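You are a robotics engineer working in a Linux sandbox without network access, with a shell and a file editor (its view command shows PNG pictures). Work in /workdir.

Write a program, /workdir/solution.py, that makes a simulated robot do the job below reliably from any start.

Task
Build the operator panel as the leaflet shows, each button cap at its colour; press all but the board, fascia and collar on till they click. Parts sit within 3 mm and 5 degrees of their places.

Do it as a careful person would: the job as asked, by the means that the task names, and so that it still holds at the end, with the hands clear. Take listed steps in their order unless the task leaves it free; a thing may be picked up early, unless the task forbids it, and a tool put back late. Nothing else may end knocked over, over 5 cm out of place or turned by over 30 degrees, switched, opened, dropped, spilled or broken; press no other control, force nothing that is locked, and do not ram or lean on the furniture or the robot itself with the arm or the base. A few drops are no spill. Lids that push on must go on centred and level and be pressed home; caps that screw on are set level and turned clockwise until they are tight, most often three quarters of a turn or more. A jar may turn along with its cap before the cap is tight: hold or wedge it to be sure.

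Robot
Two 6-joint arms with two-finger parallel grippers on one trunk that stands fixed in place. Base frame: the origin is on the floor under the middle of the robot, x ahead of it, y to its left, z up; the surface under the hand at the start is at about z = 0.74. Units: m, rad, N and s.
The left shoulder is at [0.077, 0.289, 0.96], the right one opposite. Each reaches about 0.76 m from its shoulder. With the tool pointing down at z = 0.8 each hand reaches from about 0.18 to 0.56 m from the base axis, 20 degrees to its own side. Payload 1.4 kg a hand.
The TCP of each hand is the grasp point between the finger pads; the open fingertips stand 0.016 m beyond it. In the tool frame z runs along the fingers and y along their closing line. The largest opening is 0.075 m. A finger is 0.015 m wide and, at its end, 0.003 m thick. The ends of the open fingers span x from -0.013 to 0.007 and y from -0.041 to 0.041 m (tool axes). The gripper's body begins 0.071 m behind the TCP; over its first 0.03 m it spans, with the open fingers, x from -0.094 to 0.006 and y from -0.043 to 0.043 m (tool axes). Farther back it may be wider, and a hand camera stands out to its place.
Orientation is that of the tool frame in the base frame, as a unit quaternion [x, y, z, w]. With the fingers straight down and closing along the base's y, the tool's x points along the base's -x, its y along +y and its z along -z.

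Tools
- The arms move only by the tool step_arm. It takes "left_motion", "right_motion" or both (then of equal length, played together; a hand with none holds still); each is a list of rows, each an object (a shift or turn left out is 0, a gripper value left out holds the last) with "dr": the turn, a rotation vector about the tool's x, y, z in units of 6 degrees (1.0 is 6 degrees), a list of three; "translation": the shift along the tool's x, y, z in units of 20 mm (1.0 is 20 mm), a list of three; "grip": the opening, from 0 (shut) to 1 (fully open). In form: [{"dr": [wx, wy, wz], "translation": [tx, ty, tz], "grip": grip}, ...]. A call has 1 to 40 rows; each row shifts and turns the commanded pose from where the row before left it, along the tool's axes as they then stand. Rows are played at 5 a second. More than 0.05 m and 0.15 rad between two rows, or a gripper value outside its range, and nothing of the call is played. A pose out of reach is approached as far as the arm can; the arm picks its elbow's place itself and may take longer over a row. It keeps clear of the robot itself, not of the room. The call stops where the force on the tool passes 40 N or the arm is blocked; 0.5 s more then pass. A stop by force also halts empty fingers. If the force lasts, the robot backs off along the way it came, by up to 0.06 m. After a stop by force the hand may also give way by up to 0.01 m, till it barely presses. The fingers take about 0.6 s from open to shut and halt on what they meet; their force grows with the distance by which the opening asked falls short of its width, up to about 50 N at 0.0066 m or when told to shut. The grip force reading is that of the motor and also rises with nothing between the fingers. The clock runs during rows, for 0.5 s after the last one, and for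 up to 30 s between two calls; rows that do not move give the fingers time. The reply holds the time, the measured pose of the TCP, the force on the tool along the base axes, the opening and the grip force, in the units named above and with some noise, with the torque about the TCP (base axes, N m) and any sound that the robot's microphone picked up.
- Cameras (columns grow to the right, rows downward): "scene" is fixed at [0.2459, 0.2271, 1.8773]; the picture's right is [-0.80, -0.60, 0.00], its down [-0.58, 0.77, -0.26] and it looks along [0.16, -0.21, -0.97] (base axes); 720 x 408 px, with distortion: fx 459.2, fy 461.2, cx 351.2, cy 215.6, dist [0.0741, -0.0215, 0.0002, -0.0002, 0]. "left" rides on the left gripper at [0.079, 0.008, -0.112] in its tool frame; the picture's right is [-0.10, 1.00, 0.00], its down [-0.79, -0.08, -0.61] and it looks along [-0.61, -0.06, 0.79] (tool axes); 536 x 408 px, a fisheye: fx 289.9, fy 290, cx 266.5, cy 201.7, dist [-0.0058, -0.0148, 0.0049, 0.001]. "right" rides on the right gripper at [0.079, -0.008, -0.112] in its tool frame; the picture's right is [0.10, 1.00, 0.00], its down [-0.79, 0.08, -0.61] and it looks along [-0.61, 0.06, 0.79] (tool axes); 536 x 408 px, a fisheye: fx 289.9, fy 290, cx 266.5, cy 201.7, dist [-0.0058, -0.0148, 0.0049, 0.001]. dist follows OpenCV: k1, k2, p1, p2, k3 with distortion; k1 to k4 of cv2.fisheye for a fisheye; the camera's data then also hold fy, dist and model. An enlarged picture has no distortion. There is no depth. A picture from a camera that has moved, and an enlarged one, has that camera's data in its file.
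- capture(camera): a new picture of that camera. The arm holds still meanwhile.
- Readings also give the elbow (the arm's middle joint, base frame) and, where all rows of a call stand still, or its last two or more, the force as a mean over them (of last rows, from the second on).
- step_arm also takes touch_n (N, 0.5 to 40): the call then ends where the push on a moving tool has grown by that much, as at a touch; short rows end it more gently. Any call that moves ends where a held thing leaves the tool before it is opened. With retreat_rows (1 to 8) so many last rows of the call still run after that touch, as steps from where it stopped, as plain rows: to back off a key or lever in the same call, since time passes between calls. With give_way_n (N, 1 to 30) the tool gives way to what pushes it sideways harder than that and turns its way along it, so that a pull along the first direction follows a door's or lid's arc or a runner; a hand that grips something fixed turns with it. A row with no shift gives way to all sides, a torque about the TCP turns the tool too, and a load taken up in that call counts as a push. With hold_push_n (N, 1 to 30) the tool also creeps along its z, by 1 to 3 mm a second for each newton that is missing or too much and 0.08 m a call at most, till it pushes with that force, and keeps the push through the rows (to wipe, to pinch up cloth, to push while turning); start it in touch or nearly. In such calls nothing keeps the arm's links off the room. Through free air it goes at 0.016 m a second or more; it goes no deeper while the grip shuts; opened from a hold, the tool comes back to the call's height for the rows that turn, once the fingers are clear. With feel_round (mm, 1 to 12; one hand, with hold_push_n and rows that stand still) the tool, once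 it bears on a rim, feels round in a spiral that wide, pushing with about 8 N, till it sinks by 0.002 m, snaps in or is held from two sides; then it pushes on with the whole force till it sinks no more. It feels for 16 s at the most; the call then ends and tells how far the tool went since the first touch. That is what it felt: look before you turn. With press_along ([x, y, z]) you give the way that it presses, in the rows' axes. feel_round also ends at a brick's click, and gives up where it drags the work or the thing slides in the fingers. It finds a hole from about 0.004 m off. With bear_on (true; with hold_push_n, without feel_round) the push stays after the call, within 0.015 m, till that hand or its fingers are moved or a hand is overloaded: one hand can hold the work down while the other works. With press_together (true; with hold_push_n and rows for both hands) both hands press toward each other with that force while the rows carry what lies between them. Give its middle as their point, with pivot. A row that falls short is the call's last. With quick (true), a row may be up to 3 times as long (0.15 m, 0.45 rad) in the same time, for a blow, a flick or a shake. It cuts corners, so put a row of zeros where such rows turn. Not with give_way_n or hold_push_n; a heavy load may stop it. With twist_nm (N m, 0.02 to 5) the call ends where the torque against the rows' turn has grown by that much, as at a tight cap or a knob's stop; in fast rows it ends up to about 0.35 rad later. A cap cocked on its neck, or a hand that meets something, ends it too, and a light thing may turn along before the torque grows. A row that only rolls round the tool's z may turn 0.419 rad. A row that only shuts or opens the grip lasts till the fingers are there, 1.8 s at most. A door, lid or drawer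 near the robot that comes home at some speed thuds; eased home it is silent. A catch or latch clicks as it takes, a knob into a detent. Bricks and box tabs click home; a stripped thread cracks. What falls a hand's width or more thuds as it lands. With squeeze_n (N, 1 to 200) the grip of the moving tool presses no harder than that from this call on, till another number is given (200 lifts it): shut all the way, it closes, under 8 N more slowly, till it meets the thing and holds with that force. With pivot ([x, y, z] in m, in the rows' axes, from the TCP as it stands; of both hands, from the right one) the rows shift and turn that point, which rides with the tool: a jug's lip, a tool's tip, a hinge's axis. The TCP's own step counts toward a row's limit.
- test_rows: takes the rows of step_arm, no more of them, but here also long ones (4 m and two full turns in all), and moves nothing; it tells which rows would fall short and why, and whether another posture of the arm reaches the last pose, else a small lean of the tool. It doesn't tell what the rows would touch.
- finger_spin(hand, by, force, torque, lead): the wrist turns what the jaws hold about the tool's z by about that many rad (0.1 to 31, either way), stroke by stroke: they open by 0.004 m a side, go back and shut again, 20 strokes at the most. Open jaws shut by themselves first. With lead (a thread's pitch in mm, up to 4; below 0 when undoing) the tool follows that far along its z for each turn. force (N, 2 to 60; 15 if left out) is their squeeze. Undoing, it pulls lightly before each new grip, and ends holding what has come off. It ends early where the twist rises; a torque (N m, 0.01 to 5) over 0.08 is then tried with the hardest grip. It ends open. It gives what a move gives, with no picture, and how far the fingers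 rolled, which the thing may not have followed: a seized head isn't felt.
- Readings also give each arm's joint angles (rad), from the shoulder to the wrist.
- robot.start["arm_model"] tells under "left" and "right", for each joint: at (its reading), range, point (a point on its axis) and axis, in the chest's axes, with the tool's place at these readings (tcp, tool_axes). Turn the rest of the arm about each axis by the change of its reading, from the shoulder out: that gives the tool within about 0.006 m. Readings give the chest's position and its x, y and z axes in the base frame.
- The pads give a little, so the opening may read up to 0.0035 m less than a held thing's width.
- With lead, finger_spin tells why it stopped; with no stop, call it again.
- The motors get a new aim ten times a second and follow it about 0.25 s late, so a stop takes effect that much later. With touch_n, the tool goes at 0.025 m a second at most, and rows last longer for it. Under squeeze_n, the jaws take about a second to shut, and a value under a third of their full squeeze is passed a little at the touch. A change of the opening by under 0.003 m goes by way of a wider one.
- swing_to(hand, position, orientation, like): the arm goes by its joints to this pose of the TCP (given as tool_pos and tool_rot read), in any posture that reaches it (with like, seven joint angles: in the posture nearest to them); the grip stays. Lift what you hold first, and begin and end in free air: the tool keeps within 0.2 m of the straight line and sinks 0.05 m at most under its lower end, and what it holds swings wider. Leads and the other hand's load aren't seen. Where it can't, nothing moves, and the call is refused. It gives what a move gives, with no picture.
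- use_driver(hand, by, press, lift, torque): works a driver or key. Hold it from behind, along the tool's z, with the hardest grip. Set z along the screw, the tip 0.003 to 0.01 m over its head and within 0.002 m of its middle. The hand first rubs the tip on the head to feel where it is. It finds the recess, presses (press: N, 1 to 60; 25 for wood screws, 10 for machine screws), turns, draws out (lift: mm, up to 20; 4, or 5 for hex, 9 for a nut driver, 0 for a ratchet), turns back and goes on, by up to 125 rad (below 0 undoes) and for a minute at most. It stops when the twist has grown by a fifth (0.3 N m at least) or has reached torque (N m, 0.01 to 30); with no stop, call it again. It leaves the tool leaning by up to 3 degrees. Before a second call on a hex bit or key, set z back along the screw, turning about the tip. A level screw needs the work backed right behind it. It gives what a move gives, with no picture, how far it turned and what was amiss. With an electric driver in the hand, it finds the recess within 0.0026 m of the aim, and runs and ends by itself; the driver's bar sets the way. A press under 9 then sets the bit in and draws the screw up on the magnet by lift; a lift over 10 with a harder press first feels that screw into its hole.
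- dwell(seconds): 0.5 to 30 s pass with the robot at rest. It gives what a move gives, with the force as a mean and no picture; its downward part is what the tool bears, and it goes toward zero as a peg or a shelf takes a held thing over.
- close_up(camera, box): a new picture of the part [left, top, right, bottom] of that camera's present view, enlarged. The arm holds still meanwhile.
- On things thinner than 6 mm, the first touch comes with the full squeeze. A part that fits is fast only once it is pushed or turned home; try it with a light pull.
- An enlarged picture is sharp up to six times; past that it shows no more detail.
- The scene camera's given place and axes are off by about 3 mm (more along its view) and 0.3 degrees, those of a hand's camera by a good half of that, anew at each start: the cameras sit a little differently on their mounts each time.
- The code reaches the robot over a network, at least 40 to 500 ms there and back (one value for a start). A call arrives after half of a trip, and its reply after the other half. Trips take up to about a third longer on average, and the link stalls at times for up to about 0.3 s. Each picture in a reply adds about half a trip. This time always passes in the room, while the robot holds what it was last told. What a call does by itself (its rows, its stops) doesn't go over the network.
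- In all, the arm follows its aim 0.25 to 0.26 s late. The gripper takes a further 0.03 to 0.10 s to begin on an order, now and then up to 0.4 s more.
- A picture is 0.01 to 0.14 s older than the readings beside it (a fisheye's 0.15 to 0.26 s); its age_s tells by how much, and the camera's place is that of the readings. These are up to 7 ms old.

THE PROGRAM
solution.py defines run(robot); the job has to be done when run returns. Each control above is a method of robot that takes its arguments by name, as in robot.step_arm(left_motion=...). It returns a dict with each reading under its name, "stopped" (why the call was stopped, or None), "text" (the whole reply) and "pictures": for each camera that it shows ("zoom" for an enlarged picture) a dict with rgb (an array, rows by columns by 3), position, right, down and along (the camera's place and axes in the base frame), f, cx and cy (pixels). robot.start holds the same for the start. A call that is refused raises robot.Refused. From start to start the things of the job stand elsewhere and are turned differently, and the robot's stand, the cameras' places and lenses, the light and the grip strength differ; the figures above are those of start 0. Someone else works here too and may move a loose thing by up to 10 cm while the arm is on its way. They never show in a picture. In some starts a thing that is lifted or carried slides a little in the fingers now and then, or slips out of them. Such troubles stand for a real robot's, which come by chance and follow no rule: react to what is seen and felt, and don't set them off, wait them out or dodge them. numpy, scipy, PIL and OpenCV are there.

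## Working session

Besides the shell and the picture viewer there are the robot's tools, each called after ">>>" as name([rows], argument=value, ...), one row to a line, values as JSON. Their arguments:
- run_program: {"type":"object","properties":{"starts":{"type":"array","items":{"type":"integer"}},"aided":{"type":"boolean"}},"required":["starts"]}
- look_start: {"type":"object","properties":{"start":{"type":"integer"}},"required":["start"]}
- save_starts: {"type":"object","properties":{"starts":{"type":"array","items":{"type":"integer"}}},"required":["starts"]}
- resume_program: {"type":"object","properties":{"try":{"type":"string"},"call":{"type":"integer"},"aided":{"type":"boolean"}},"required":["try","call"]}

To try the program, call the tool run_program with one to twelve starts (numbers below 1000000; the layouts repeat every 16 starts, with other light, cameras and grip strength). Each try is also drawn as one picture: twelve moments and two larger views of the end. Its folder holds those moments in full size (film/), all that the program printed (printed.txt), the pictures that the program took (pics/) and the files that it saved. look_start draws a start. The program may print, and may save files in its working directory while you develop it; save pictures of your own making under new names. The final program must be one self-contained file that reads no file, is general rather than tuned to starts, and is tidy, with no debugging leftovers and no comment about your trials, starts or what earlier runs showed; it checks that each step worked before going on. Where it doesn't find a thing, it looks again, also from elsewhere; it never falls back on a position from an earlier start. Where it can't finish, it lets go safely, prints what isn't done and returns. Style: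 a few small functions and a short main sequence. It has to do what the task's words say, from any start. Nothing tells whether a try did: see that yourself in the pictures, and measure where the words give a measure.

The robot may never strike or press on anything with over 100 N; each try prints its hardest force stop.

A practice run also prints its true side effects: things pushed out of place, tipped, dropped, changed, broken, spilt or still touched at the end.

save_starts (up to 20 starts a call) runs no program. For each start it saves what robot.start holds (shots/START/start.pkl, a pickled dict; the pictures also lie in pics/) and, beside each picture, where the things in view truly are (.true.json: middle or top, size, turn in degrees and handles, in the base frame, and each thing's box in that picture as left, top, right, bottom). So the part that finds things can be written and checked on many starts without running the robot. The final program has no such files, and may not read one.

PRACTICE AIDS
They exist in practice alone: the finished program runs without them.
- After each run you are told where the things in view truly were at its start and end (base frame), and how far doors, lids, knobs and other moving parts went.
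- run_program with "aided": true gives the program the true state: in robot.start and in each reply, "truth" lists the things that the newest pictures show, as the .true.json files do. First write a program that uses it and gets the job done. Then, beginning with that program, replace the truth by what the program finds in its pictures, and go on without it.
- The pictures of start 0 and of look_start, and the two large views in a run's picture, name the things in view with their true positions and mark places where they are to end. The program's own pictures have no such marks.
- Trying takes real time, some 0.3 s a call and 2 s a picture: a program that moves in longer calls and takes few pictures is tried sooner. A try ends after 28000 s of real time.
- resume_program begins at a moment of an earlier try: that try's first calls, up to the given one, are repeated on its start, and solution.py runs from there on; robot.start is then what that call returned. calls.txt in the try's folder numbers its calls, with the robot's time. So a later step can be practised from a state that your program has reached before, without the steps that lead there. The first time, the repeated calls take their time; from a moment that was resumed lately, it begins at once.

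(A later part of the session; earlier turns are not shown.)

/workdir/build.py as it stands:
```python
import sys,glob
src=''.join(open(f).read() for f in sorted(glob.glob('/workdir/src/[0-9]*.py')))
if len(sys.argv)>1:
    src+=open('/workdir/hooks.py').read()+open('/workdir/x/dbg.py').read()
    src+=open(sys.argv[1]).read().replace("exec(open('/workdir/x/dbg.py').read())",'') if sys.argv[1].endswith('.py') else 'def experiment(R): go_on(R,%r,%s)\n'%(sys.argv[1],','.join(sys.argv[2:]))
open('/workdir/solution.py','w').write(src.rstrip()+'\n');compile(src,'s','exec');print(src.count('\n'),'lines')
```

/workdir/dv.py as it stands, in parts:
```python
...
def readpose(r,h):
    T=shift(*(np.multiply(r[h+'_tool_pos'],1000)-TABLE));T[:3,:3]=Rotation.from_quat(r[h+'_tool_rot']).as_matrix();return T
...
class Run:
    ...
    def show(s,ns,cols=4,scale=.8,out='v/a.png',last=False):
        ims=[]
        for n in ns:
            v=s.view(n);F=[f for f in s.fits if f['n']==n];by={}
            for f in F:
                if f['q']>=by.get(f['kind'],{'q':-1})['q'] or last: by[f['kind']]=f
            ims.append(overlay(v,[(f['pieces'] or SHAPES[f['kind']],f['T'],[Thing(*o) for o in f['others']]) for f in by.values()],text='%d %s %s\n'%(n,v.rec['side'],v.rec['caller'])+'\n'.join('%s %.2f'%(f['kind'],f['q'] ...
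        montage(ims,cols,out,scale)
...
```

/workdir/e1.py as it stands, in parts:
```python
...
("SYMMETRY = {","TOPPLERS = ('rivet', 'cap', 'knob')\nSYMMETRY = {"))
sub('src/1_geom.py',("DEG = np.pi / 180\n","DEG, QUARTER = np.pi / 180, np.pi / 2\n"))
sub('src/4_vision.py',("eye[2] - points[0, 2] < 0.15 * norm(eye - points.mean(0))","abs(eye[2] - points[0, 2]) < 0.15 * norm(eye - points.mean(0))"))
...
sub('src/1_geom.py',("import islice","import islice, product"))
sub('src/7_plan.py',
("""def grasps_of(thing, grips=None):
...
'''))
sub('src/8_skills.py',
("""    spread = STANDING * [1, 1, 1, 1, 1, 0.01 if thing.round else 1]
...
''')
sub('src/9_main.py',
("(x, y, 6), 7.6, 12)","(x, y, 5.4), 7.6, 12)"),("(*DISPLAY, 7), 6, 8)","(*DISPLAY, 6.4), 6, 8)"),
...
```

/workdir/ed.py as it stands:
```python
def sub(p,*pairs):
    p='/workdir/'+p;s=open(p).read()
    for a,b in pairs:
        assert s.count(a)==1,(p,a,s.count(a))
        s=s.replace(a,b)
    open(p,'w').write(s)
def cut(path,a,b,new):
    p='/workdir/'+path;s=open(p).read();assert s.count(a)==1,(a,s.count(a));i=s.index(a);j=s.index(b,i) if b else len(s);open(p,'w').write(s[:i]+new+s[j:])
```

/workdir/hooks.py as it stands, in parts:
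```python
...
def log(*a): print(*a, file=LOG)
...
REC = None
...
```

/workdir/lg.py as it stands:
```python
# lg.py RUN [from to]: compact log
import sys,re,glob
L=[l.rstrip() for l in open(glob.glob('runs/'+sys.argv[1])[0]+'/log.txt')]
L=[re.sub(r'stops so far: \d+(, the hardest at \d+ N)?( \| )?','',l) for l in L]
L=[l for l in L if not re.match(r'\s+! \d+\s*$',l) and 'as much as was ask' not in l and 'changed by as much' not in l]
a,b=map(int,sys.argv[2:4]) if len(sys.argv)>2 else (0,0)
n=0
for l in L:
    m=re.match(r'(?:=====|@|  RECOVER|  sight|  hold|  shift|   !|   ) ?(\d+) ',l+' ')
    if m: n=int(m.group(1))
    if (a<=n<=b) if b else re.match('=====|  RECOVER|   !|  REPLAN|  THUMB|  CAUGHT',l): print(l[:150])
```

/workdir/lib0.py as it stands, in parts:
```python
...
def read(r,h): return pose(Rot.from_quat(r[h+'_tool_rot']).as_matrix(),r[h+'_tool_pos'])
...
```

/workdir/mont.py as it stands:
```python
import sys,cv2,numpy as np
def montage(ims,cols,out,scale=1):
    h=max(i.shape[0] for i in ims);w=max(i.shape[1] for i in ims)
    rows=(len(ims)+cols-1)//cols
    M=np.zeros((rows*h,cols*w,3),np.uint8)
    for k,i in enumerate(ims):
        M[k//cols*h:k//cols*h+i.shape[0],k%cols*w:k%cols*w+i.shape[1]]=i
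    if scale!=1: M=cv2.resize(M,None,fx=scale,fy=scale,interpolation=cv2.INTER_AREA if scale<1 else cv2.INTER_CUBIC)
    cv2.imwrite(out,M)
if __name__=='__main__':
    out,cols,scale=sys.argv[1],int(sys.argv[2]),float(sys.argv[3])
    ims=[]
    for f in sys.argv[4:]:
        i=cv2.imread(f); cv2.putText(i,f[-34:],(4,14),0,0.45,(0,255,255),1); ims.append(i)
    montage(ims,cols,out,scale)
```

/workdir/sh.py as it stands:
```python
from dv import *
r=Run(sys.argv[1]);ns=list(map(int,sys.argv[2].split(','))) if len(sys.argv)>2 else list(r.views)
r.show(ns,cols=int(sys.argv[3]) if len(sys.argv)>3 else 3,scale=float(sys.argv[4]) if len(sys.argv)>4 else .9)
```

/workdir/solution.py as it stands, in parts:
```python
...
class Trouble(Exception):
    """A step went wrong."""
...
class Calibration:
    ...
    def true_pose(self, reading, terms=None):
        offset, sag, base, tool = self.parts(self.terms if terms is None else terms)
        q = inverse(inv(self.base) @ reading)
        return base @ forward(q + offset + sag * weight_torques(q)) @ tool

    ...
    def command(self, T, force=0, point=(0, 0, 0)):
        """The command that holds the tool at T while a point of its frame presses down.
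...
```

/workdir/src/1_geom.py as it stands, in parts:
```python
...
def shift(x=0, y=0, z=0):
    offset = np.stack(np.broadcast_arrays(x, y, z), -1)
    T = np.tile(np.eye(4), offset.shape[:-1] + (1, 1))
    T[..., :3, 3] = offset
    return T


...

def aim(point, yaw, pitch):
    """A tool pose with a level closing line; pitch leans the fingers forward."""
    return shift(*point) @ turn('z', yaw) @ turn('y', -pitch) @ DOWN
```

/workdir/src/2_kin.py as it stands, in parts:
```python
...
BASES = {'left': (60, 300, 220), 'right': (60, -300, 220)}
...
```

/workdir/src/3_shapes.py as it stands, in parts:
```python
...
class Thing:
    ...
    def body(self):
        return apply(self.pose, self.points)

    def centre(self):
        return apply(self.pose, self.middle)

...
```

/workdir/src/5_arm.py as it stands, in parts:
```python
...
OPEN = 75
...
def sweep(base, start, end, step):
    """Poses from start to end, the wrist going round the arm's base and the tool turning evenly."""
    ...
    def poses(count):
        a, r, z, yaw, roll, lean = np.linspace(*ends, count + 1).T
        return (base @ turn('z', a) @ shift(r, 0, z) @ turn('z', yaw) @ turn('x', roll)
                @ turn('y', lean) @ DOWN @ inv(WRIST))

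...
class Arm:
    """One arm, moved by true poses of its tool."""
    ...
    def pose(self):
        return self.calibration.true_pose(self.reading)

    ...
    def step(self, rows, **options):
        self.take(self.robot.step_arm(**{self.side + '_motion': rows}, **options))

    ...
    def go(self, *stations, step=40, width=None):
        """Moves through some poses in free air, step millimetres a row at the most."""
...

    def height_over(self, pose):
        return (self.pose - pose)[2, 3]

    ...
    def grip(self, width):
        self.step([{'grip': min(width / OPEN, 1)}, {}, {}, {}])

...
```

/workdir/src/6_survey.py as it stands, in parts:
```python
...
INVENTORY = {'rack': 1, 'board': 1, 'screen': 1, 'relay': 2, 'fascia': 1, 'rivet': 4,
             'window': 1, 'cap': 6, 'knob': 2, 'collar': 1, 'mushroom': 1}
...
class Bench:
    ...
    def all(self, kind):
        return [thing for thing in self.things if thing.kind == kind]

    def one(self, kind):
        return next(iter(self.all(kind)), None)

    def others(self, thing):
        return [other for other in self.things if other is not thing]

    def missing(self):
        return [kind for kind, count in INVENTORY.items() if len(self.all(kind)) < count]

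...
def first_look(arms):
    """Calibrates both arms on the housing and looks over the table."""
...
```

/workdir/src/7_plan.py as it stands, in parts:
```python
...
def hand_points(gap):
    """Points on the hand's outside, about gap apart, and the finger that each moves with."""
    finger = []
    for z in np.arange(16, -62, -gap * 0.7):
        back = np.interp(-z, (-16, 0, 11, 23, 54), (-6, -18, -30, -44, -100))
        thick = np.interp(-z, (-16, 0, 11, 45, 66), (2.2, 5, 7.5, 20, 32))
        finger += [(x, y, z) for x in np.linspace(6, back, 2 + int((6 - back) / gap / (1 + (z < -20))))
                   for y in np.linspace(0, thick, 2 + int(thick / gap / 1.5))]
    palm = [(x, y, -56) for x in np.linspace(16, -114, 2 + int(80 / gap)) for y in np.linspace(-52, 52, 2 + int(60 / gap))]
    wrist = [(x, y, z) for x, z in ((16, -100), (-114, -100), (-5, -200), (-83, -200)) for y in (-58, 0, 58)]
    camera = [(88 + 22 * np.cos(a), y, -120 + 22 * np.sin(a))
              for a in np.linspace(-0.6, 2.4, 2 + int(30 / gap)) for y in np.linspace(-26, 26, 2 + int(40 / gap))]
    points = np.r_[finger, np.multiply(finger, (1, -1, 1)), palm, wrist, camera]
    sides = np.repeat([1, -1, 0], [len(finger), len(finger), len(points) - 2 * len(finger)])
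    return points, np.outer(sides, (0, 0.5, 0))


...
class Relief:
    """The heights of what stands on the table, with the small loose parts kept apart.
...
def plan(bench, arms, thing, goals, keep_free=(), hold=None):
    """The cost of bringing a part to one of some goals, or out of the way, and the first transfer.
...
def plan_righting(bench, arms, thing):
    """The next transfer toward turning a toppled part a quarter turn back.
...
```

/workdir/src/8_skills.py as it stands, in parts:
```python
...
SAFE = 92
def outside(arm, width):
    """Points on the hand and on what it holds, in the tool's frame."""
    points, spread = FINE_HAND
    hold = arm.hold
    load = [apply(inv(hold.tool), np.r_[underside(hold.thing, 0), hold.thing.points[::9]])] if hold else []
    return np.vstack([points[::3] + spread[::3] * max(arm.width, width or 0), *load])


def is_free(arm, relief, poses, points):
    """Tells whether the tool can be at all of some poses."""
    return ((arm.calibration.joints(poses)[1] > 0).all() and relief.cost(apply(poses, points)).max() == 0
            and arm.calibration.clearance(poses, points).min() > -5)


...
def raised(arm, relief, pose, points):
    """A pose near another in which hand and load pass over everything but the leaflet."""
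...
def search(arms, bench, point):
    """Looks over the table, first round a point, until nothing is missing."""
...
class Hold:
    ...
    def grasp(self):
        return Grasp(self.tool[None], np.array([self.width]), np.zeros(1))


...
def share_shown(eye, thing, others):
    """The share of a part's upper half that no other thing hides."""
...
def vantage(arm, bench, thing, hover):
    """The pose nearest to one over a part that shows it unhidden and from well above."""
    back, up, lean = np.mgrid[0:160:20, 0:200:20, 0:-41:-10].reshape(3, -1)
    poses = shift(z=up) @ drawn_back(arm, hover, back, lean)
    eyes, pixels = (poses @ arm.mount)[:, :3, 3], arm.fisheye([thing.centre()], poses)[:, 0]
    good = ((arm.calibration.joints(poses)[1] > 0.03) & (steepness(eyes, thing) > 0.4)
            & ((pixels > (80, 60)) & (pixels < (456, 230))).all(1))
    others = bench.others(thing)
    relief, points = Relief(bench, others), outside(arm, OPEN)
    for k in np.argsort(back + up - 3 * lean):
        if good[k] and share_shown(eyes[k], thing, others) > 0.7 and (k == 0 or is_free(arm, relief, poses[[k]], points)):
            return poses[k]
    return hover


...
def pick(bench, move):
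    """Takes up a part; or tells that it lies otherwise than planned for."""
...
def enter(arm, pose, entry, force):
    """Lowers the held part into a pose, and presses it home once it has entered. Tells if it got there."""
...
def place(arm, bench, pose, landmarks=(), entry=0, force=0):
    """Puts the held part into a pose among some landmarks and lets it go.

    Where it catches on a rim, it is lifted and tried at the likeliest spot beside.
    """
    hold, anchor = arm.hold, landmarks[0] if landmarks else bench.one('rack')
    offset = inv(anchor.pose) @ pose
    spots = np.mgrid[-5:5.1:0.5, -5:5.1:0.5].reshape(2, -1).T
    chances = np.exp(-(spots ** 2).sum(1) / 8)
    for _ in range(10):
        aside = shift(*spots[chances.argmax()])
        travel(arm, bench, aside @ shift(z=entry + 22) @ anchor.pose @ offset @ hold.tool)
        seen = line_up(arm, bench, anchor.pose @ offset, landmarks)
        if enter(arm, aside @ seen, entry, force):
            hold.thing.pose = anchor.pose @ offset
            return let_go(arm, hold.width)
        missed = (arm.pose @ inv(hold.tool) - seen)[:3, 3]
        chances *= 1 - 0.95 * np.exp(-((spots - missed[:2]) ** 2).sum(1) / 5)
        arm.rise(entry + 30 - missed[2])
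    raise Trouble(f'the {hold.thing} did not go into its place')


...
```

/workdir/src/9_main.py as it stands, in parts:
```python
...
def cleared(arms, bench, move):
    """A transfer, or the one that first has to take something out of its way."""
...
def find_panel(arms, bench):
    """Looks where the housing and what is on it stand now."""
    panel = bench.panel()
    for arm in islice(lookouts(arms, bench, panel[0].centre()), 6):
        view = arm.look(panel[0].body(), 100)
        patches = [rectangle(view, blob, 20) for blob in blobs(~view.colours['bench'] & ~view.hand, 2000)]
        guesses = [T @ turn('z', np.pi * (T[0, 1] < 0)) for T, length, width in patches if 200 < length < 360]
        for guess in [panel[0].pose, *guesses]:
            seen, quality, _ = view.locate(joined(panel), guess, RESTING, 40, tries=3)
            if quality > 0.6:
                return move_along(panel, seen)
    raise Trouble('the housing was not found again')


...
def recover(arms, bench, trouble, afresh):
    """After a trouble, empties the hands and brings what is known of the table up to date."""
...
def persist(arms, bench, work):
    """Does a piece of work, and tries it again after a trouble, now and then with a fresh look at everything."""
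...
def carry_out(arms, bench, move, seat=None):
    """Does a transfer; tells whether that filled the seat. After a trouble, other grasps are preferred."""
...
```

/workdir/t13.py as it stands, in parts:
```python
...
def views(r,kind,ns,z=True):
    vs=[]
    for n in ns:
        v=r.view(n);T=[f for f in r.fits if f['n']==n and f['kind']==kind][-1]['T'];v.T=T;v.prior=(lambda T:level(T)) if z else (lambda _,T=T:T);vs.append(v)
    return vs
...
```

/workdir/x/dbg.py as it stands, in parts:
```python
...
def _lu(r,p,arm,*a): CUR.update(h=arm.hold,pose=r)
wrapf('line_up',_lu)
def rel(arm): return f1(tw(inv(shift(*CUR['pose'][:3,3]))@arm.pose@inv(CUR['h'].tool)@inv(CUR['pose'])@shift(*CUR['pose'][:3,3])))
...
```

```bash
cd /workdir && cp -r src old/src_ctx8a && python - <<'E'
import ed
ed.sub('src/5_arm.py',('''    def height_over(self, pose):
''','''    def reaches(self, pose):
        """Tells whether the limits of the joints let the tool get to a pose."""
        return norm((self.calibration.true_pose(self.calibration.command(pose)) - pose)[:3, 3]) < 3

    def height_over(self, pose):
'''))
ed.sub('src/8_skills.py',('''        if enter(arm, aside @ seen, entry, force):
''','''        if entry and not arm.reaches(seen @ hold.tool):
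            raise Trouble(f'the {hold.thing} cannot be brought to its place as it sits in the fingers')
        if enter(arm, aside @ seen, entry, force):
'''),('''        if good[k] and share_shown(eyes[k], thing, others) > 0.7 and (k == 0 or is_free(arm, relief, poses[[k]], points)):
''','''        shown = good[k] and share_shown(eyes[k], thing, others) > 0.7
        if shown and (k == 0 or is_free(arm, relief, poses[[k]], points)):
'''))
ed.sub('src/7_plan.py',('''    palm = [(x, y, -56) for x in np.linspace(16, -114, 2 + int(80 / gap)) for y in np.linspace(-52, 52, 2 + int(60 / gap))]
''','''    palm = [(x, y, -56) for x in np.linspace(16, -114, 2 + int(80 / gap))
            for y in np.linspace(-52, 52, 2 + int(60 / gap))]
'''))
E
cat > unused.py <<'E'
import ast,collections,re
src=open('solution.py').read();t=ast.parse(src)
words=collections.Counter(re.findall(r'[A-Za-z_]\w*',src))
for n in ast.walk(t):
    if isinstance(n,(ast.FunctionDef,ast.ClassDef)) and words[n.name]<2 and not n.name.startswith('__'): print('unused',n.name)
    if isinstance(n,ast.Attribute) and isinstance(n.ctx,ast.Store) and words[n.attr]<2: print('attr',n.attr)
    if isinstance(n,(ast.Import,ast.ImportFrom)):
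        for a in n.names:
            if words[a.asname or a.name]<2: print('import',a.name)
    if isinstance(n,ast.FunctionDef):
        st={m.id for m in ast.walk(n) if isinstance(m,ast.Name) and isinstance(m.ctx,ast.Store)}|{a.arg for a in n.args.args}
        ld={m.id for m in ast.walk(n) if isinstance(m,ast.Name) and isinstance(m.ctx,ast.Load)}
        if st-ld-{'_','self'}: print('local',n.name,st-ld-{'_','self'})
for n in t.body:
    if isinstance(n,ast.Assign):
        for m in ast.walk(n):
            if isinstance(m,ast.Name) and isinstance(m.ctx,ast.Store) and words[m.id]<2: print('const',m.id)
print(max(map(len,src.split('\n'))),'max width;',sum(isinstance(n,ast.FunctionDef) for n in ast.walk(t)),'functions')
E
python build.py && python unused.py; grep -n "" solution.py | grep -B3 '^[0-9]*:# ----' | grep -v -- '^--$' | cut -c1-60 | head -70; cat dv.py | head -60
```

```text
1907 lines
unused aim
local find_panel {'width'}
unused run
119 max width; 180 functions
32:        self.thing = thing
33:
34:
35:# -------------------------------------------------------
92:    return shift(*point) @ turn('z', yaw) @ turn('y', -pi
93:
94:
95:# -------------------------------------------------------
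206:        self.terms = least_squares(misfit, self.terms / 
207:
208:
209:# ------------------------------------------------------
349:        self.pose = shift(*self.centre()[:2]) @ turn('z'
350:
351:
352:# ------------------------------------------------------
590:    return shift(x, y) @ turn('z', (angle + 90 * (b > a)
591:
592:
593:# ------------------------------------------------------
759:        self.calibration.learn(self.reading, inv(view.to
760:
761:
762:# ------------------------------------------------------
847:        raise Trouble(f'the {arm.side} arm could not be 
848:
849:
850:# ------------------------------------------------------
1024:        arm.go(arm.station(*PARKED))
1025:    return bench
1026:
1027:# -----------------------------------------------------
1327:
1328:
1329:
1330:# -----------------------------------------------------
1411:                break
1412:
1413:
1414:# -----------------------------------------------------
1670:    return place
1671:
1672:
1673:# -----------------------------------------------------
# development helpers (offline)
import glob,pickle,sys,json
for _f in sorted(glob.glob('/workdir/src/[0-9]*.py')): exec(compile(open(_f).read(),_f,'exec'))
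from mont import montage
np.set_printoptions(precision=2,suppress=True,linewidth=190)
def readpose(r,h):
    T=shift(*(np.multiply(r[h+'_tool_pos'],1000)-TABLE));T[:3,:3]=Rotation.from_quat(r[h+'_tool_rot']).as_matrix();return T
PAL=dict(red=(0,0,255),orange=(0,128,255),yellow=(0,255,255),green=(0,200,0),blue=(255,0,0),bench=(200,170,130),black=(40,40,40),white=(255,255,255))
def labels(v,gain=None):
    im=np.zeros_like(v.rgb)
    for k,m in v.colours.items(): im[m]=PAL[k]
    return im
def overlay(v,items,scale=1,text='',im=None):
    im=cv2.resize(v.rgb[:,:,::-1].copy(),None,fx=scale,fy=scale) if im is None else im
    for pieces,T,*others in items:
        P,n,sh=v.outline(pieces,T,*others)
        if len(P)<2: continue
        uv=v.pixels(apply(T,P));way,w=v.edges(uv,n,sh,2)
        for u,e,ww in zip(uv,way,w): cv2.circle(im,tuple(np.round(((u+.5)*scale-.5)*16).astype(int)),14,(0,255,0) if abs(e)<1.2 and ww>0 else(0,0,255),-1,cv2.LINE_AA,4)
    for i,t in enumerate(text.split('\n')): cv2.putText(im,t,(4,16+18*i),0,.55,(0,0,0),3);cv2.putText(im,t,(4,16+18*i),0,.55,(0,255,255),1)
    return im
def oldview(p): return View(p,picture_pose(p),readpose(p['r'],p['cam']),p['r'][p['cam']+'_width']*1000,np.ones(3))
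class Run:
    def __init__(s,name):
        s.dir=glob.glob(f'/workdir/runs/{name}')[0];s.d=pickle.load(open(s.dir+'/rec.pkl','rb'));s.views={v['n']:v for v in s.d['views']};s.fits=s.d['fits'];s.calls=s.d['calls']
        fs=sorted(glob.glob(s.dir+'/pics/*_zoom.png'),key=lambda f:int(f.split('/')[-1].split('_')[0]));s.files=dict(zip(list(s.views)[::-1],fs[::-1]))
    def view(s,n):
        r=s.views[n];rgb=cv2.imread(s.files[n])[:,:,::-1].copy()
        v=View(dict(r,rgb=rgb),r['camera'],r['tool'],r['width'],r['gain']);v.rec=r;v.gain=r['gain'];v.n=n;return v
    def show(s,ns,cols=4,scale=.8,out='v/a.png',last=False):
        ims=[]
        for n in ns:
            v=s.view(n);F=[f for f in s.fits if f['n']==n];by={}
            for f in F:
                if f['q']>=by.get(f['kind'],{'q':-1})['q'] or last: by[f['kind']]=f
            ims.append(overlay(v,[(f['pieces'] or SHAPES[f['kind']],f['T'],[Thing(*o) for o in f['others']]) for f in by.values()],text='%d %s %s\n'%(n,v.rec['side'],v.rec['caller'])+'\n'.join('%s %.2f'%(f['kind'],f['q']) for f in by.values())))
        montage(ims,cols,out,scale)
_h=open('/workdir/hooks.py').read();exec(_h[_h.index('def plain'):_h.index('def snap')]+_h[_h.index('def unplain'):_h.index('def restore')])
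def state(name,n=None):
    d=pickle.load(open(glob.glob(f'/workdir/runs/{name}')[0]+'/rec.pkl','rb'))['snaps'];return unplain(None,d[n or max(d)])
```

```bash
cd /workdir && cat > t51.py <<'E'
import sys,glob,re
for d in sorted(glob.glob('runs/02[3-9]*/log.txt')+glob.glob('runs/03*/log.txt')):
    out=[];n=0
    for l in open(d):
        m=re.match(r'===== (\d+) (.*?) [lr] p',l)
        if m: cur=m.group(2);n+=1
        if l.startswith('  hold'):
            v=[float(x) for x in l.split()[3:]]
            if max(abs(v[0]),abs(v[2]))>2.5 or abs(v[4])>3.5: out.append('%s:%.0f,%.0f,%.0f°'%(cur,v[0],v[2],v[4]))
    if n>5: print(d[5:-8],n,' '.join(out))
E
python t51.py
```

```text
023_start1 21 board:-1,-4,6°
023_start3 19 relay:-1,-4,4°
023_start5 26 
023_start9 27 
025_start13 11 
026_start32 22 
026_start36 9 relay:-1,3,2°
026_start45 25 relay:2,-3,-2° relay:-2,3,2°
028_start38 7 
028_start39 30 green cap:-0,-0,-8°
028_start40 17 
028_start50 29 
030_start106 23 relay:-2,3,-1° fascia:2,1,-7°
030_start107 11 
030_start108 21 
030_start110 20 
033_start105 26 screen:-0,-3,-10° screen:-0,1,8°
033_start109 25 
033_start111 22 
033_start99 21 knob:-0,-1,-6°
```

```bash
cd /workdir && python - <<'E'
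import ed,re
s=open('src/1_geom.py').read()
i=s.index('def aim(');aim=s[i:]
open('src/1_geom.py','w').write(s[:i].rstrip()+'\n')
d=open('dv.py').read()
open('dv.py','w').write(d.replace('from mont import montage\n','from mont import montage\n'+aim.rstrip()+'\n'))
ed.sub('src/9_main.py',('for T, length, width in patches if 200','for T, length, _ in patches if 200'))
import glob
for f in sorted(glob.glob('src/[2-9]*.py')):
    s=open(f).read();open(f,'w').write('\n\n'+s.strip('\n')+'\n')
E
cat > x/e13.py <<'E'
def experiment(R):
    arms=[Arm(R,s) for s in BASES];arms[0].other,arms[1].other=arms[::-1]
    bench=first_look(arms);search(arms,bench,bench.one('housing').centre())
    rng=np.random.default_rng(int(abs(R.start['left_tool_pos'][0])*1e4))
    kinds=list(rng.permutation(['cap','knob','rivet','relay','mushroom','collar','window','screen']))[:6]
    for kind in kinds:
        try:
            for _ in range(4):
                thing=bench.one(kind);cost,move=plan(bench,arms,thing,None,thing.body())
                move=cleared(arms,bench,move)
                if move.thing is not thing: carry_out(arms,bench,move)
                elif pick(bench,move): break
            arm=move.arm
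            goal=shift(z=SAFE)@move.start@move.grasp.tool
            arm.go(raised(arm,Relief(bench,bench.others(thing)),arm.pose,outside(arm,None)),step=25)
            rows=arm.rows(arm.calibration.command(sweep(arm.base,arm.pose,shift(0,50 if arm.side=='right' else -50)@arm.pose,20)))
            rows[0]['grip']=min((arm.hold.width+6)/OPEN,1)
            at=(arm.pose@inv(arm.hold.tool))[:3,3]
            arm.step(rows+[{}]);arm.grip(0)
            log('DROP',REC.n,thing,at.round(),REC.calls[-2][3]['text'].count('thud'))
            recover(arms,bench,Trouble('dropped'),False)
            new=[t for t in bench.all(kind)]
            log('FOUND',REC.n,bench.missing(),[(str(t),t.tipped,t.centre().round().tolist()) for t in new if norm(t.centre()[:2]-at[:2])<150])
            for _ in range(5):
                tipped=[t for t in bench.things if t.tipped]
                if tipped: persist(arms,bench,lambda:carry_out(arms,bench,cleared(arms,bench,plan_righting(bench,arms,[t for t in bench.things if t.tipped][0]))))
            for k in bench.missing(): INVENTORY[k]-=1
        except Trouble as e: log('TROUBLE',e)
E
sed -i "s|wrapf('line_up',_lu)|wrapf('line_up',_lu)\ndef _re(s,pose):\n    m=norm((s.calibration.true_pose(s.calibration.command(pose))-pose)[:3,3])\n    if m>.7: log('  reach miss %.1f'%m)\n    return _re0(s,pose)\n_re0=Arm.reaches;Arm.reaches=_re|" x/dbg.py && python build.py x/e13.py
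```

```text
2040 lines
```

>>> run_program(starts=[1,5,7,8])

```text
start 1: the program ran to its end; ended at 759 s after 471 calls; force stops 0; side effects: none; picture: runs/034_start1/film.png
truly, at the start (base frame, m): green circuit board middle [0.522, 0.46, 0.767], turned -92.0 degrees; black fascia middle [0.473, -0.214, 0.747], turned -89.0 degrees; yellow collar middle [0.246, -0.122, 0.744], turned 31.0 degrees; orange relay middle [0.422, 0.5, 0.749], turned -80.0 degrees; orange relay middle [0.558, 0.231, 0.749], turned -174.0 degrees; blue screen middle [0.363, 0.333, 0.747], turned -137.0 degrees; grey push rivet middle [0.209, 0.51, 0.753], turned 63.0 degrees; grey push rivet middle [0.305, 0.05, 0.753], turned -36.0 degrees; grey push rivet middle [0.295, 0.28, 0.753], turned 141.0 degrees; grey push rivet middle [0.22, -0.046, 0.753], turned 40.0 degrees; white glass window middle [0.234, 0.363, 0.747], turned 23.0 degrees; green button cap middle [0.345, -0.123, 0.748], turned -157.0 degrees; blue button cap middle [0.268, -0.301, 0.748], turned 11.0 degrees; white button cap middle [0.224, 0.011, 0.748], turned 4.0 degrees; orange button cap middle [0.304, -0.106, 0.748], turned 117.0 degrees; yellow button cap middle [0.347, -0.307, 0.748], turned 36.0 degrees
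truly, at the end (base frame, m): green circuit board middle [0.522, 0.46, 0.767], turned -92.0 degrees; black fascia middle [0.473, -0.214, 0.747], turned -89.0 degrees; yellow collar middle [0.243, -0.119, 0.744], turned 30.0 degrees; orange relay middle [0.422, 0.5, 0.749], turned -80.0 degrees; orange relay middle [0.557, 0.231, 0.749], turned -174.0 degrees; blue screen middle [0.361, 0.333, 0.747], turned -137.0 degrees; grey push rivet middle [0.209, 0.51, 0.753], turned 63.0 degrees; grey push rivet middle [0.305, 0.05, 0.753], turned -36.0 degrees; grey push rivet middle [0.295, 0.28, 0.753], turned 141.0 degrees; grey push rivet middle [0.264, 0.129, 0.756], turned -71.0 degrees; white glass window middle [0.234, 0.363, 0.747], turned 23.0 degrees; green button cap middle [0.345, -0.123, 0.748], turned -157.0 degrees; blue button cap middle [0.268, -0.301, 0.748], turned 11.0 degrees; white button cap middle [0.516, 0.09, 0.748], turned 56.0 degrees; orange button cap middle [0.521, 0.188, 0.748], turned -151.0 degrees; yellow button cap middle [0.347, -0.307, 0.748], turned 36.0 degrees
calls 471 real 1120 wait 1036

start 5: the program ran to its end; ended at 761 s after 453 calls; force stops 0; side effects: none; picture: runs/034_start5/film.png
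truly, at the start (base frame, m): green circuit board middle [0.637, 0.398, 0.767], turned 44.0 degrees; black fascia middle [0.647, -0.313, 0.747], turned 11.0 degrees; yellow collar middle [0.338, -0.382, 0.744], turned -8.0 degrees; orange relay middle [0.658, 0.135, 0.749], turned -15.0 degrees; orange relay middle [0.313, 0.108, 0.749], turned -95.0 degrees; blue screen middle [0.364, 0.371, 0.747], turned 119.0 degrees; grey push rivet middle [0.569, 0.196, 0.753], turned -159.0 degrees; grey push rivet middle [0.531, 0.248, 0.753], turned -180.0 degrees; grey push rivet middle [0.565, -0.142, 0.753], turned -55.0 degrees; grey push rivet middle [0.4, -0.056, 0.753], turned 162.0 degrees; white glass window middle [0.414, 0.239, 0.747], turned -81.0 degrees; green button cap middle [0.325, -0.293, 0.748], turned 142.0 degrees; blue button cap middle [0.486, -0.307, 0.748], turned 46.0 degrees; white button cap middle [0.343, -0.084, 0.748], turned -41.0 degrees; orange button cap middle [0.446, -0.175, 0.748], turned 52.0 degrees; yellow button cap middle [0.433, -0.304, 0.748], turned -142.0 degrees
truly, at the end (base frame, m): green circuit board middle [0.637, 0.398, 0.767], turned 44.0 degrees; black fascia middle [0.647, -0.313, 0.747], turned 11.0 degrees; yellow collar middle [0.336, -0.377, 0.744], turned -8.0 degrees; orange relay middle [0.696, 0.108, 0.749], turned -133.0 degrees; orange relay middle [0.313, 0.108, 0.749], turned -95.0 degrees; blue screen middle [0.364, 0.367, 0.747], turned 119.0 degrees; grey push rivet middle [0.569, 0.196, 0.753], turned -159.0 degrees; grey push rivet middle [0.531, 0.248, 0.753], turned -180.0 degrees; grey push rivet middle [0.565, -0.142, 0.753], turned -55.0 degrees; grey push rivet middle [0.4, -0.056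, 0.753], turned 162.0 degrees; white glass window middle [0.414, 0.239, 0.747], turned -81.0 degrees; green button cap middle [0.325, -0.293, 0.748], turned 142.0 degrees; blue button cap middle [0.486, -0.307, 0.748], turned 46.0 degrees; white button cap middle [0.362, 0.454, 0.748], turned 106.0 degrees; orange button cap middle [0.446, -0.175, 0.748], turned 52.0 degrees; yellow button cap middle [0.433, -0.304, 0.748], turned -142.0 degrees
calls 453 real 1073 wait 1001

start 7: the program ran to its end; ended at 544 s after 282 calls; force stops 0; side effects: none; picture: runs/034_start7/film.png
truly, at the start (base frame, m): green circuit board middle [0.592, 0.387, 0.767], turned 98.0 degrees; black fascia middle [0.651, -0.253, 0.747], turned -70.0 degrees; yellow collar middle [0.378, -0.435, 0.744], turned -61.0 degrees; orange relay middle [0.388, 0.2, 0.749], turned -155.0 degrees; orange relay middle [0.413, 0.106, 0.749], turned -148.0 degrees; blue screen middle [0.66, 0.134, 0.747], turned -99.0 degrees; grey push rivet middle [0.408, 0.398, 0.753], turned -38.0 degrees; grey push rivet middle [0.378, -0.203, 0.753], turned -159.0 degrees; grey push rivet middle [0.472, 0.214, 0.753], turned -121.0 degrees; grey push rivet middle [0.4, -0.263, 0.753], turned 159.0 degrees; white glass window middle [0.393, 0.257, 0.747], turned 175.0 degrees; green button cap middle [0.417, -0.365, 0.748], turned 60.0 degrees; blue button cap middle [0.349, -0.306, 0.748], turned -175.0 degrees; white button cap middle [0.384, -0.082, 0.748], turned -29.0 degrees; orange button cap middle [0.365, -0.162, 0.748], turned -1.0 degrees; yellow button cap middle [0.413, -0.227, 0.748], turned -86.0 degrees
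truly, at the end (base frame, m): green circuit board middle [0.592, 0.387, 0.767], turned 98.0 degrees; black fascia middle [0.651, -0.253, 0.747], turned -70.0 degrees; yellow collar middle [0.376, -0.434, 0.744], turned -61.0 degrees; orange relay middle [0.388, 0.2, 0.749], turned -155.0 degrees; orange relay middle [0.41, 0.103, 0.749], turned -148.0 degrees; blue screen middle [0.68, 0.204, 0.747], turned -98.0 degrees; grey push rivet middle [0.408, 0.398, 0.753], turned -38.0 degrees; grey push rivet middle [0.378, -0.203, 0.753], turned -159.0 degrees; grey push rivet middle [0.472, 0.214, 0.753], turned -121.0 degrees; grey push rivet middle [0.4, -0.263, 0.753], turned 159.0 degrees; white glass window middle [0.39, 0.256, 0.747], turned 175.0 degrees; green button cap middle [0.417, -0.365, 0.748], turned 60.0 degrees; blue button cap middle [0.349, -0.306, 0.748], turned -175.0 degrees; white button cap middle [0.384, -0.082, 0.748], turned -29.0 degrees; orange button cap middle [0.365, -0.162, 0.748], turned -1.0 degrees; yellow button cap middle [0.413, -0.227, 0.748], turned -86.0 degrees
calls 282 real 711 wait 662

start 8: the program ran to its end; ended at 826 s after 463 calls; force stops 0; side effects: op knob is still touched; picture: runs/034_start8/film.png
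truly, at the start (base frame, m): green circuit board middle [0.512, 0.364, 0.767], turned -104.0 degrees; black fascia middle [0.492, -0.269, 0.747], turned -111.0 degrees; yellow collar middle [0.313, -0.177, 0.744], turned 31.0 degrees; orange relay middle [0.35, 0.417, 0.749], turned -89.0 degrees; orange relay middle [0.378, 0.467, 0.749], turned 134.0 degrees; blue screen middle [0.245, 0.463, 0.747], turned 38.0 degrees; grey push rivet middle [0.247, 0.269, 0.753], turned 40.0 degrees; grey push rivet middle [0.237, -0.147, 0.753], turned 103.0 degrees; grey push rivet middle [0.311, 0.092, 0.753], turned 159.0 degrees; grey push rivet middle [0.425, -0.08, 0.753], turned -134.0 degrees; white glass window middle [0.344, 0.313, 0.747], turned 29.0 degrees; green button cap middle [0.339, -0.269, 0.748], turned -174.0 degrees; blue button cap middle [0.213, -0.364, 0.748], turned 6.0 degrees; white button cap middle [0.349, -0.069, 0.748], turned -162.0 degrees; orange button cap middle [0.235, -0.21, 0.748], turned -77.0 degrees; yellow button cap middle [0.276, -0.292, 0.748], turned -84.0 degrees
truly, at the end (base frame, m): green circuit board middle [0.512, 0.364, 0.767], turned -104.0 degrees; black fascia middle [0.492, -0.269, 0.747], turned -111.0 degrees; yellow collar middle [0.302, -0.181, 0.744], turned 32.0 degrees; orange relay middle [0.346, 0.417, 0.749], turned -88.0 degrees; orange relay middle [0.378, 0.467, 0.749], turned 134.0 degrees; blue screen middle [0.245, 0.463, 0.747], turned 38.0 degrees; grey push rivet middle [0.247, 0.269, 0.753], turned 40.0 degrees; grey push rivet middle [0.237, -0.147, 0.753], turned 103.0 degrees; grey push rivet middle [0.311, 0.092, 0.753], turned 159.0 degrees; grey push rivet middle [0.425, -0.08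, 0.753], turned -134.0 degrees; white glass window middle [0.34, 0.314, 0.747], turned 32.0 degrees; green button cap middle [0.339, -0.269, 0.748], turned -174.0 degrees; blue button cap middle [0.213, -0.364, 0.748], turned 6.0 degrees; white button cap middle [0.554, -0.067, 0.748], turned -174.0 degrees; orange button cap middle [0.235, -0.21, 0.748], turned -77.0 degrees; yellow button cap middle [0.276, -0.292, 0.748], turned -84.0 degrees
calls 463 real 1331 wait 1235
```

```bash
cd /workdir; for s in 1 5 7 8; do echo "--- $s"; grep -E "^(DROP|FOUND|TROUBLE|=====)|RECOVER|   !|reach miss|CAUGHT" runs/034_start$s/log.txt | grep -v "dropped" | cut -c1-170; done
```

```text
--- 1
===== 138 screen l p10 w32 [348. 319.] -> [440. 300.] aside
   ! 153 heard: thud
DROP 154 screen [346. 320.  93.] 1
FOUND 162 [] [('screen', 0, [345.0, 321.0, 8.0])]
===== 162 green cap l p10 w18 [320. -74.] -> [512.  84.] aside
   ! 178 heard: thud
DROP 179 green cap [322. -72.  92.] 1
FOUND 187 [] [('orange cap', 0, [305.0, -122.0, 8.0]), ('green cap', 0, [347.0, -137.0, 8.0]), ('white cap', 0, [221.0, -8.0, 8.0]), ('green cap', 2, [298.0, -43.0, 8.0])
===== 187 green cap r p45 w18 [298. -43.] -> [ 280. -423.] aside tipped 2 -> p-35 tilt 100
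===== 211 green cap r p-5 w18 [ 280. -423.] -> [324. -29.] aside tipped 1 -> p-5 tilt 90
===== 239 green cap r p45 w18 [324. -29.] -> [ 273. -420.] aside tipped 1 -> p-35 tilt 10
===== 266 rivet l p10 w14 [218. -67.] -> [255. 154.] aside
   ! 268 left hand out of reach, approached as far as the arm can: row 26 (row 26: the arm would meet the robot's body; short by 0.006 m and 0.0 rad)
TROUBLE the rivet is not where it was
===== 281 collar l p15 w44 [ 247. -140.] -> [536.  84.] aside
DROP 297 collar [ 247. -136.   91.] 0
FOUND 307 [] [('collar', 0, [243.0, -138.0, 5.0])]
===== 307 orange cap l p10 w18 [ 305. -122.] -> [512. 180.] aside
===== 336 rivet l p15 w14 [ 323. -110.] -> [572. 128.] aside tipped 1 -> p15 tilt 90
===== 362 white cap l p10 w18 [221.  -8.] -> [512.  84.] aside
===== 388 rivet l p50 w14 [572. 128.] -> [257. 110.] aside tipped 1 -> p-40 tilt 0
===== 414 relay l p15 w18 [548. 226.] -> [560. 156.] aside
   ! 431 heard: thud
DROP 432 relay [544. 228.  92.] 1
FOUND 444 [] [('relay', 0, [544.0, 227.0, 10.0])]
===== 444 knob l p10 w22 [370. -76.] -> [536. 132.] aside
   ! 461 heard: thud
DROP 462 knob [370. -71.  91.] 1
FOUND 471 [] [('knob', 0, [416.0, -33.0, 9.0]), ('knob', 0, [365.0, -62.0, 9.0])]
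--- 5
===== 139 knob r p10 w22 [ 363. -245.] -> [ 488. -108.] aside
   ! 156 heard: thud
DROP 157 knob [ 358. -243.   90.] 1
FOUND 166 [] [('knob', 0, [349.0, -242.0, 9.0])]
===== 166 white cap l p15 w18 [330. -70.] -> [512. 204.] aside
   ! 184 heard: thud
DROP 185 white cap [331. -70.  93.] 1
FOUND 195 [] [('green cap', 0, [323.0, -189.0, 8.0]), ('orange cap', 0, [429.0, -164.0, 8.0]), ('white cap', 1, [320.0, -54.0, 9.0])]
===== 195 white cap l p50 w18 [324. -61.] -> [368. 469.] aside tipped 1 -> p-30 tilt 10
===== 227 relay l p35 w18 [653. 137.] -> [608. 204.] aside
DROP 244 relay [633. 146.  95.] 0
FOUND 254 [] [('relay', 0, [689.0, 109.0, 10.0])]
===== 254 screen l p10 w32 [368. 383.] -> [ 320. -108.] aside
DROP 270 screen [367. 380.  92.] 0
FOUND 280 [] [('screen', 0, [367.0, 380.0, 8.0])]
===== 280 collar r p15 w44 [ 314. -364.] -> [ 488. -108.] aside
DROP 298 collar [ 309. -366.   92.] 0
FOUND 306 [] [('collar', 0, [308.0, -362.0, 5.0])]
===== 306 mushroom r p45 w36 [ 655. -124.] -> [632. -36.] aside
   ! 323 heard: thud
DROP 324 mushroom [ 650. -126.   92.] 1
FOUND 453 ['mushroom'] []
--- 7
===== 136 collar r p10 w44 [ 359. -440.] -> [ 512. -132.] aside
   ! 151 heard: thud
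DROP 152 collar [ 359. -442.   92.] 1
FOUND 160 [] [('collar', 0, [357.0, -444.0, 5.0])]
===== 160 window l p10 w48 [393. 248.] -> [560. 204.] aside
DROP 178 window [390. 247.  91.] 0
FOUND 188 [] [('window', 0, [390.0, 247.0, 8.0])]
===== 188 screen l p35 w72 [657. 118.] -> [ 488. -156.] aside
TROUBLE the screen is not where it was
===== 192 relay r p30 w18 [408.  96.] -> [ 536. -132.] aside
   ! 210 heard: thud
DROP 211 relay [404.  92.  91.] 1
FOUND 229 [] [('relay', 0, [386.0, 192.0, 10.0]), ('relay', 0, [405.0, 93.0, 10.0])]
===== 229 green cap l p10 w18 [ 330. -126.] -> [512. 204.] aside
   ! 246 heard: thud
DROP 247 green cap [ 331. -126.   94.] 1
FOUND 256 [] [('orange cap', 0, [353.0, -170.0, 8.0]), ('white cap', 0, [374.0, -90.0, 8.0]), ('yellow cap', 0, [399.0, -236.0, 8.0]), ('green cap', 0, [332.0, -128.0, 8.
===== 256 knob r p15 w22 [ 447. -112.] -> [ 512. -132.] aside
DROP 274 knob [ 445. -111.   90.] 0
FOUND 282 [] [('knob', 0, [448.0, -108.0, 9.0])]
--- 8
===== 145 relay l p10 w22 [395. 379.] -> [560. 108.] aside
   ! 160 heard: thud
DROP 161 relay [389. 380.  92.] 1
FOUND 169 [] [('relay', 0, [423.0, 428.0, 10.0]), ('relay', 0, [385.0, 380.0, 10.0])]
===== 169 mushroom l p10 w36 [ 300. -108.] -> [560.  12.] aside
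   ! 185 heard: thud
DROP 186 mushroom [ 296. -105.   89.] 1
FOUND 195 [] [('mushroom', 0, [293.0, -103.0, 11.0])]
===== 195 knob r p20 w22 [253. -16.] -> [344. 108.] aside
   ! 196 right hand out of reach, approached as far as the arm can: row 14 (row 14: the arm would meet the robot's body; short by 0.015 m and 0.0 rad)
   ! 213 heard: thud, thud
DROP 214 knob [250. -18.  92.] 2
FOUND 341 ['knob'] []
===== 341 white cap l p10 w18 [ 379. -107.] -> [560.  12.] aside
DROP 359 white cap [ 377. -105.   91.] 0
FOUND 373 [] [('green cap', 0, [496.0, -131.0, 8.0]), ('white cap', 1, [326.0, -77.0, 9.0])]
===== 373 white cap l p-20 w18 [318. -73.] -> [ 582. -106.] aside tipped 1 -> p50 tilt 20
   ! 387 left hand out of reach, approached as far as the arm can: row 1 (row 1: joint 4 at its end (1 is at the shoulder); short by 0.011 m and 0.0 rad)
  CAUGHT 393
===== 408 window l p10 w48 [385. 274.] -> [ 416. -156.] aside
DROP 425 window [376. 277.  92.] 0
FOUND 436 [] [('window', 0, [377.0, 278.0, 8.0])]
===== 436 collar r p10 w44 [ 340. -214.] -> [440. -36.] aside
   ! 452 heard: thud
DROP 453 collar [ 336. -214.   91.] 1
FOUND 463 [] [('collar', 0, [325.0, -217.0, 5.0])]
```

```bash
cd /workdir && cat > t52.py <<'E'
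from dv import *
for name,n in (('034_start1',268),('034_start8',196),('034_start8',387)):
    r=Run(name)
    for c in r.calls:
        if n-1<=c[0]<=n+3:
            side='left' if name.endswith('1') or n==387 else 'right'
            rep=c[3]
            rows=c[2].get(side+'_motion')
            print(name,c[0],c[1],rows and len(rows),readpose(rep,side)[:3,3].round() if side+'_tool_pos' in rep else '', np.round(rep.get(side+'_joint angles',[]),2))
    print()
E
python t52.py; python lg.py 034_start1 266 281; python lg.py 034_start8 195 214;  python lg.py 034_start8 373 408; python sh.py 034_start5 248,249,250,251,252,253,254 4 0.6
```

```text
034_start1 267 step_arm None [252. 468. 260.] [-0.74  0.1   0.    1.64  1.4   1.55  0.05]
034_start1 268 step_arm 28 [212. -48. 103.] [ 1.15  0.52  0.    1.72  0.74  1.47 -0.32]
034_start1 269 dwell None [212. -48. 103.] [ 1.15  0.52  0.    1.72  0.74  1.47 -0.32]
034_start1 270 close_up None  []
034_start1 271 step_arm 3 [214. -45.  94.] [ 1.14  0.52  0.    1.74  0.71  1.46 -0.33]

034_start8 195 close_up None  []
034_start8 196 step_arm 15 [227.  17.  77.] [ 1.08  0.37  0.    2.07  0.38  1.45 -0.4 ]
034_start8 197 dwell None [227.  17.  77.] [ 1.08  0.37  0.    2.07  0.38  1.45 -0.4 ]
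034_start8 198 close_up None  []
034_start8 199 step_arm 3 [224.  18.  71.] [ 1.08  0.38  0.    2.08  0.35  1.44 -0.4 ]

034_start8 386 step_arm 5 [296. -97.  44.] [0.94 1.24 0.   0.7  1.29 1.43 0.43]
034_start8 387 step_arm 21 [295. -95.  54.] [0.94 1.2  0.   0.72 1.3  1.43 0.43]
034_start8 388 dwell None [295. -95.  54.] [0.94 1.2  0.   0.72 1.3  1.43 0.43]
034_start8 389 close_up None  []
034_start8 390 step_arm 37 [488. -57.  69.] [ 0.7   0.78  0.    1.63 -0.08  1.57 -0.05]

===== 266 rivet l p10 w14 [218. -67.] -> [255. 154.] aside
   ! 268 left hand out of reach, approached as far as the arm can: row 26 (row 26: the arm would meet the robot's body; short by 0.006 m and 0.0 rad)
  sight 270 q0.96 st0.88 1.5 -1.5 0.6 0.0
    278 lower x8  : -0.6 0.8 -1.0 Fz 0.3
TROUBLE the rivet is not where it was
===== 281 collar l p15 w44 [ 247. -140.] -> [536.  84.] aside
===== 195 knob r p20 w22 [253. -16.] -> [344. 108.] aside
   ! 196 right hand out of reach, approached as far as the arm can: row 14 (row 14: the arm would meet the robot's body; short by 0.015 m and 0.0 rad)
  sight 198 q0.93 st0.78 -0.0 1.8 -0.2 0.0
    204 lower x6  : -0.6 -0.7 -0.1 Fz 0.9
  sight 206 q0.96 st0.68 -0.3 -0.6 0.6 -0.0
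    209 lower x3  : 0.0 0.6 -1.1 Fz -0.3
  picked w20.4 1.0 1.9 -0.0
   ! 213 heard: thud, thud
DROP 214 knob [250. -18.  92.] 2
  RECOVER 214 dropped
FOUND 341 ['knob'] []
===== 373 white cap l p-20 w18 [318. -73.] -> [ 582. -106.] aside tipped 1 -> p50 tilt 20
  sight 376 q0.98 st0.98 -5.0 -4.2 2.3 -0.0
    378 lower x2  : 5.0 -7.4 1.1 Fz -0.1
  sight 380 q0.98 st0.99 -0.7 -0.9 1.7 -0.0
    383 lower x3  : -0.1 -1.0 0.8 Fz 0.2
  picked w16.8 -0.5 -1.0 -0.2
   ! 387 left hand out of reach, approached as far as the arm can: row 1 (row 1: joint 4 at its end (1 is at the shoulder); short by 0.011 m and 0.0 r
  hold 389 q0.80 -0.2 -0.1 -0.3 -0.0 0.6 0.0
    392 lower x2  : 11.0 6.1 20.2 0.8 -1.6 0.9 Fz 8.9
    393 lower x1  : 10.6 0.4 21.7 -0.1 -2.0 0.4 Fz 10.4
  CAUGHT 393
  hold 399 q1.00 -0.1 0.2 -0.0 -0.0 -0.0 0.0
    402 lower x2  : 0.8 -0.9 3.5 -0.1 -0.2 0.0 Fz 0.7
    405 lower x3  : 2.2 -2.0 0.9 -0.5 -0.6 0.1 Fz 2.1
===== 408 window l p10 w48 [385. 274.] -> [ 416. -156.] asideTraceback (most recent call last):
  File "/workdir/sh.py", line 3, in <module>
    r.show(ns,cols=int(sys.argv[3]) if len(sys.argv)>3 else 3,scale=float(sys.argv[4]) if len(sys.argv)>4 else .9)
    ~~~~~~^^^^^^^^^^^^^^^^^^^^^^^^^^^^^^^^^^^^^^^^^^^^^^^^^^^^^^^^^^^^^^^^^^^^^^^^^^^^^^^^^^^^^^^^^^^^^^^^^^^^^^^^
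  File "/workdir/dv.py", line 36, in show
    v=s.view(n);F=[f for f in s.fits if f['n']==n];by={}
  File "/workdir/dv.py", line 31, in view
    r=s.views[n];rgb=cv2.imread(s.files[n])[:,:,::-1].copy()
      ~~~~~~~^^^
KeyError: 248
```

```bash
cd /workdir && python - <<'E'
from dv import *
r=Run('034_start5')
ns=[n for n in r.views if 244<n<=254]+[n for n in r.views if 324<n<=340][:6]
print([(n,r.views[n]['caller']) for n in ns])
r.show(ns[:10],cols=5,scale=.55)
E
```

```text
[(249, 'look<find_panel'), (253, 'scan<search'), (254, 'look<scan'), (328, 'look<find_panel'), (331, 'scan<search'), (332, 'look<scan'), (336, 'scan<search'), (337, 'look<scan'), (340, 'scan<search')]
```

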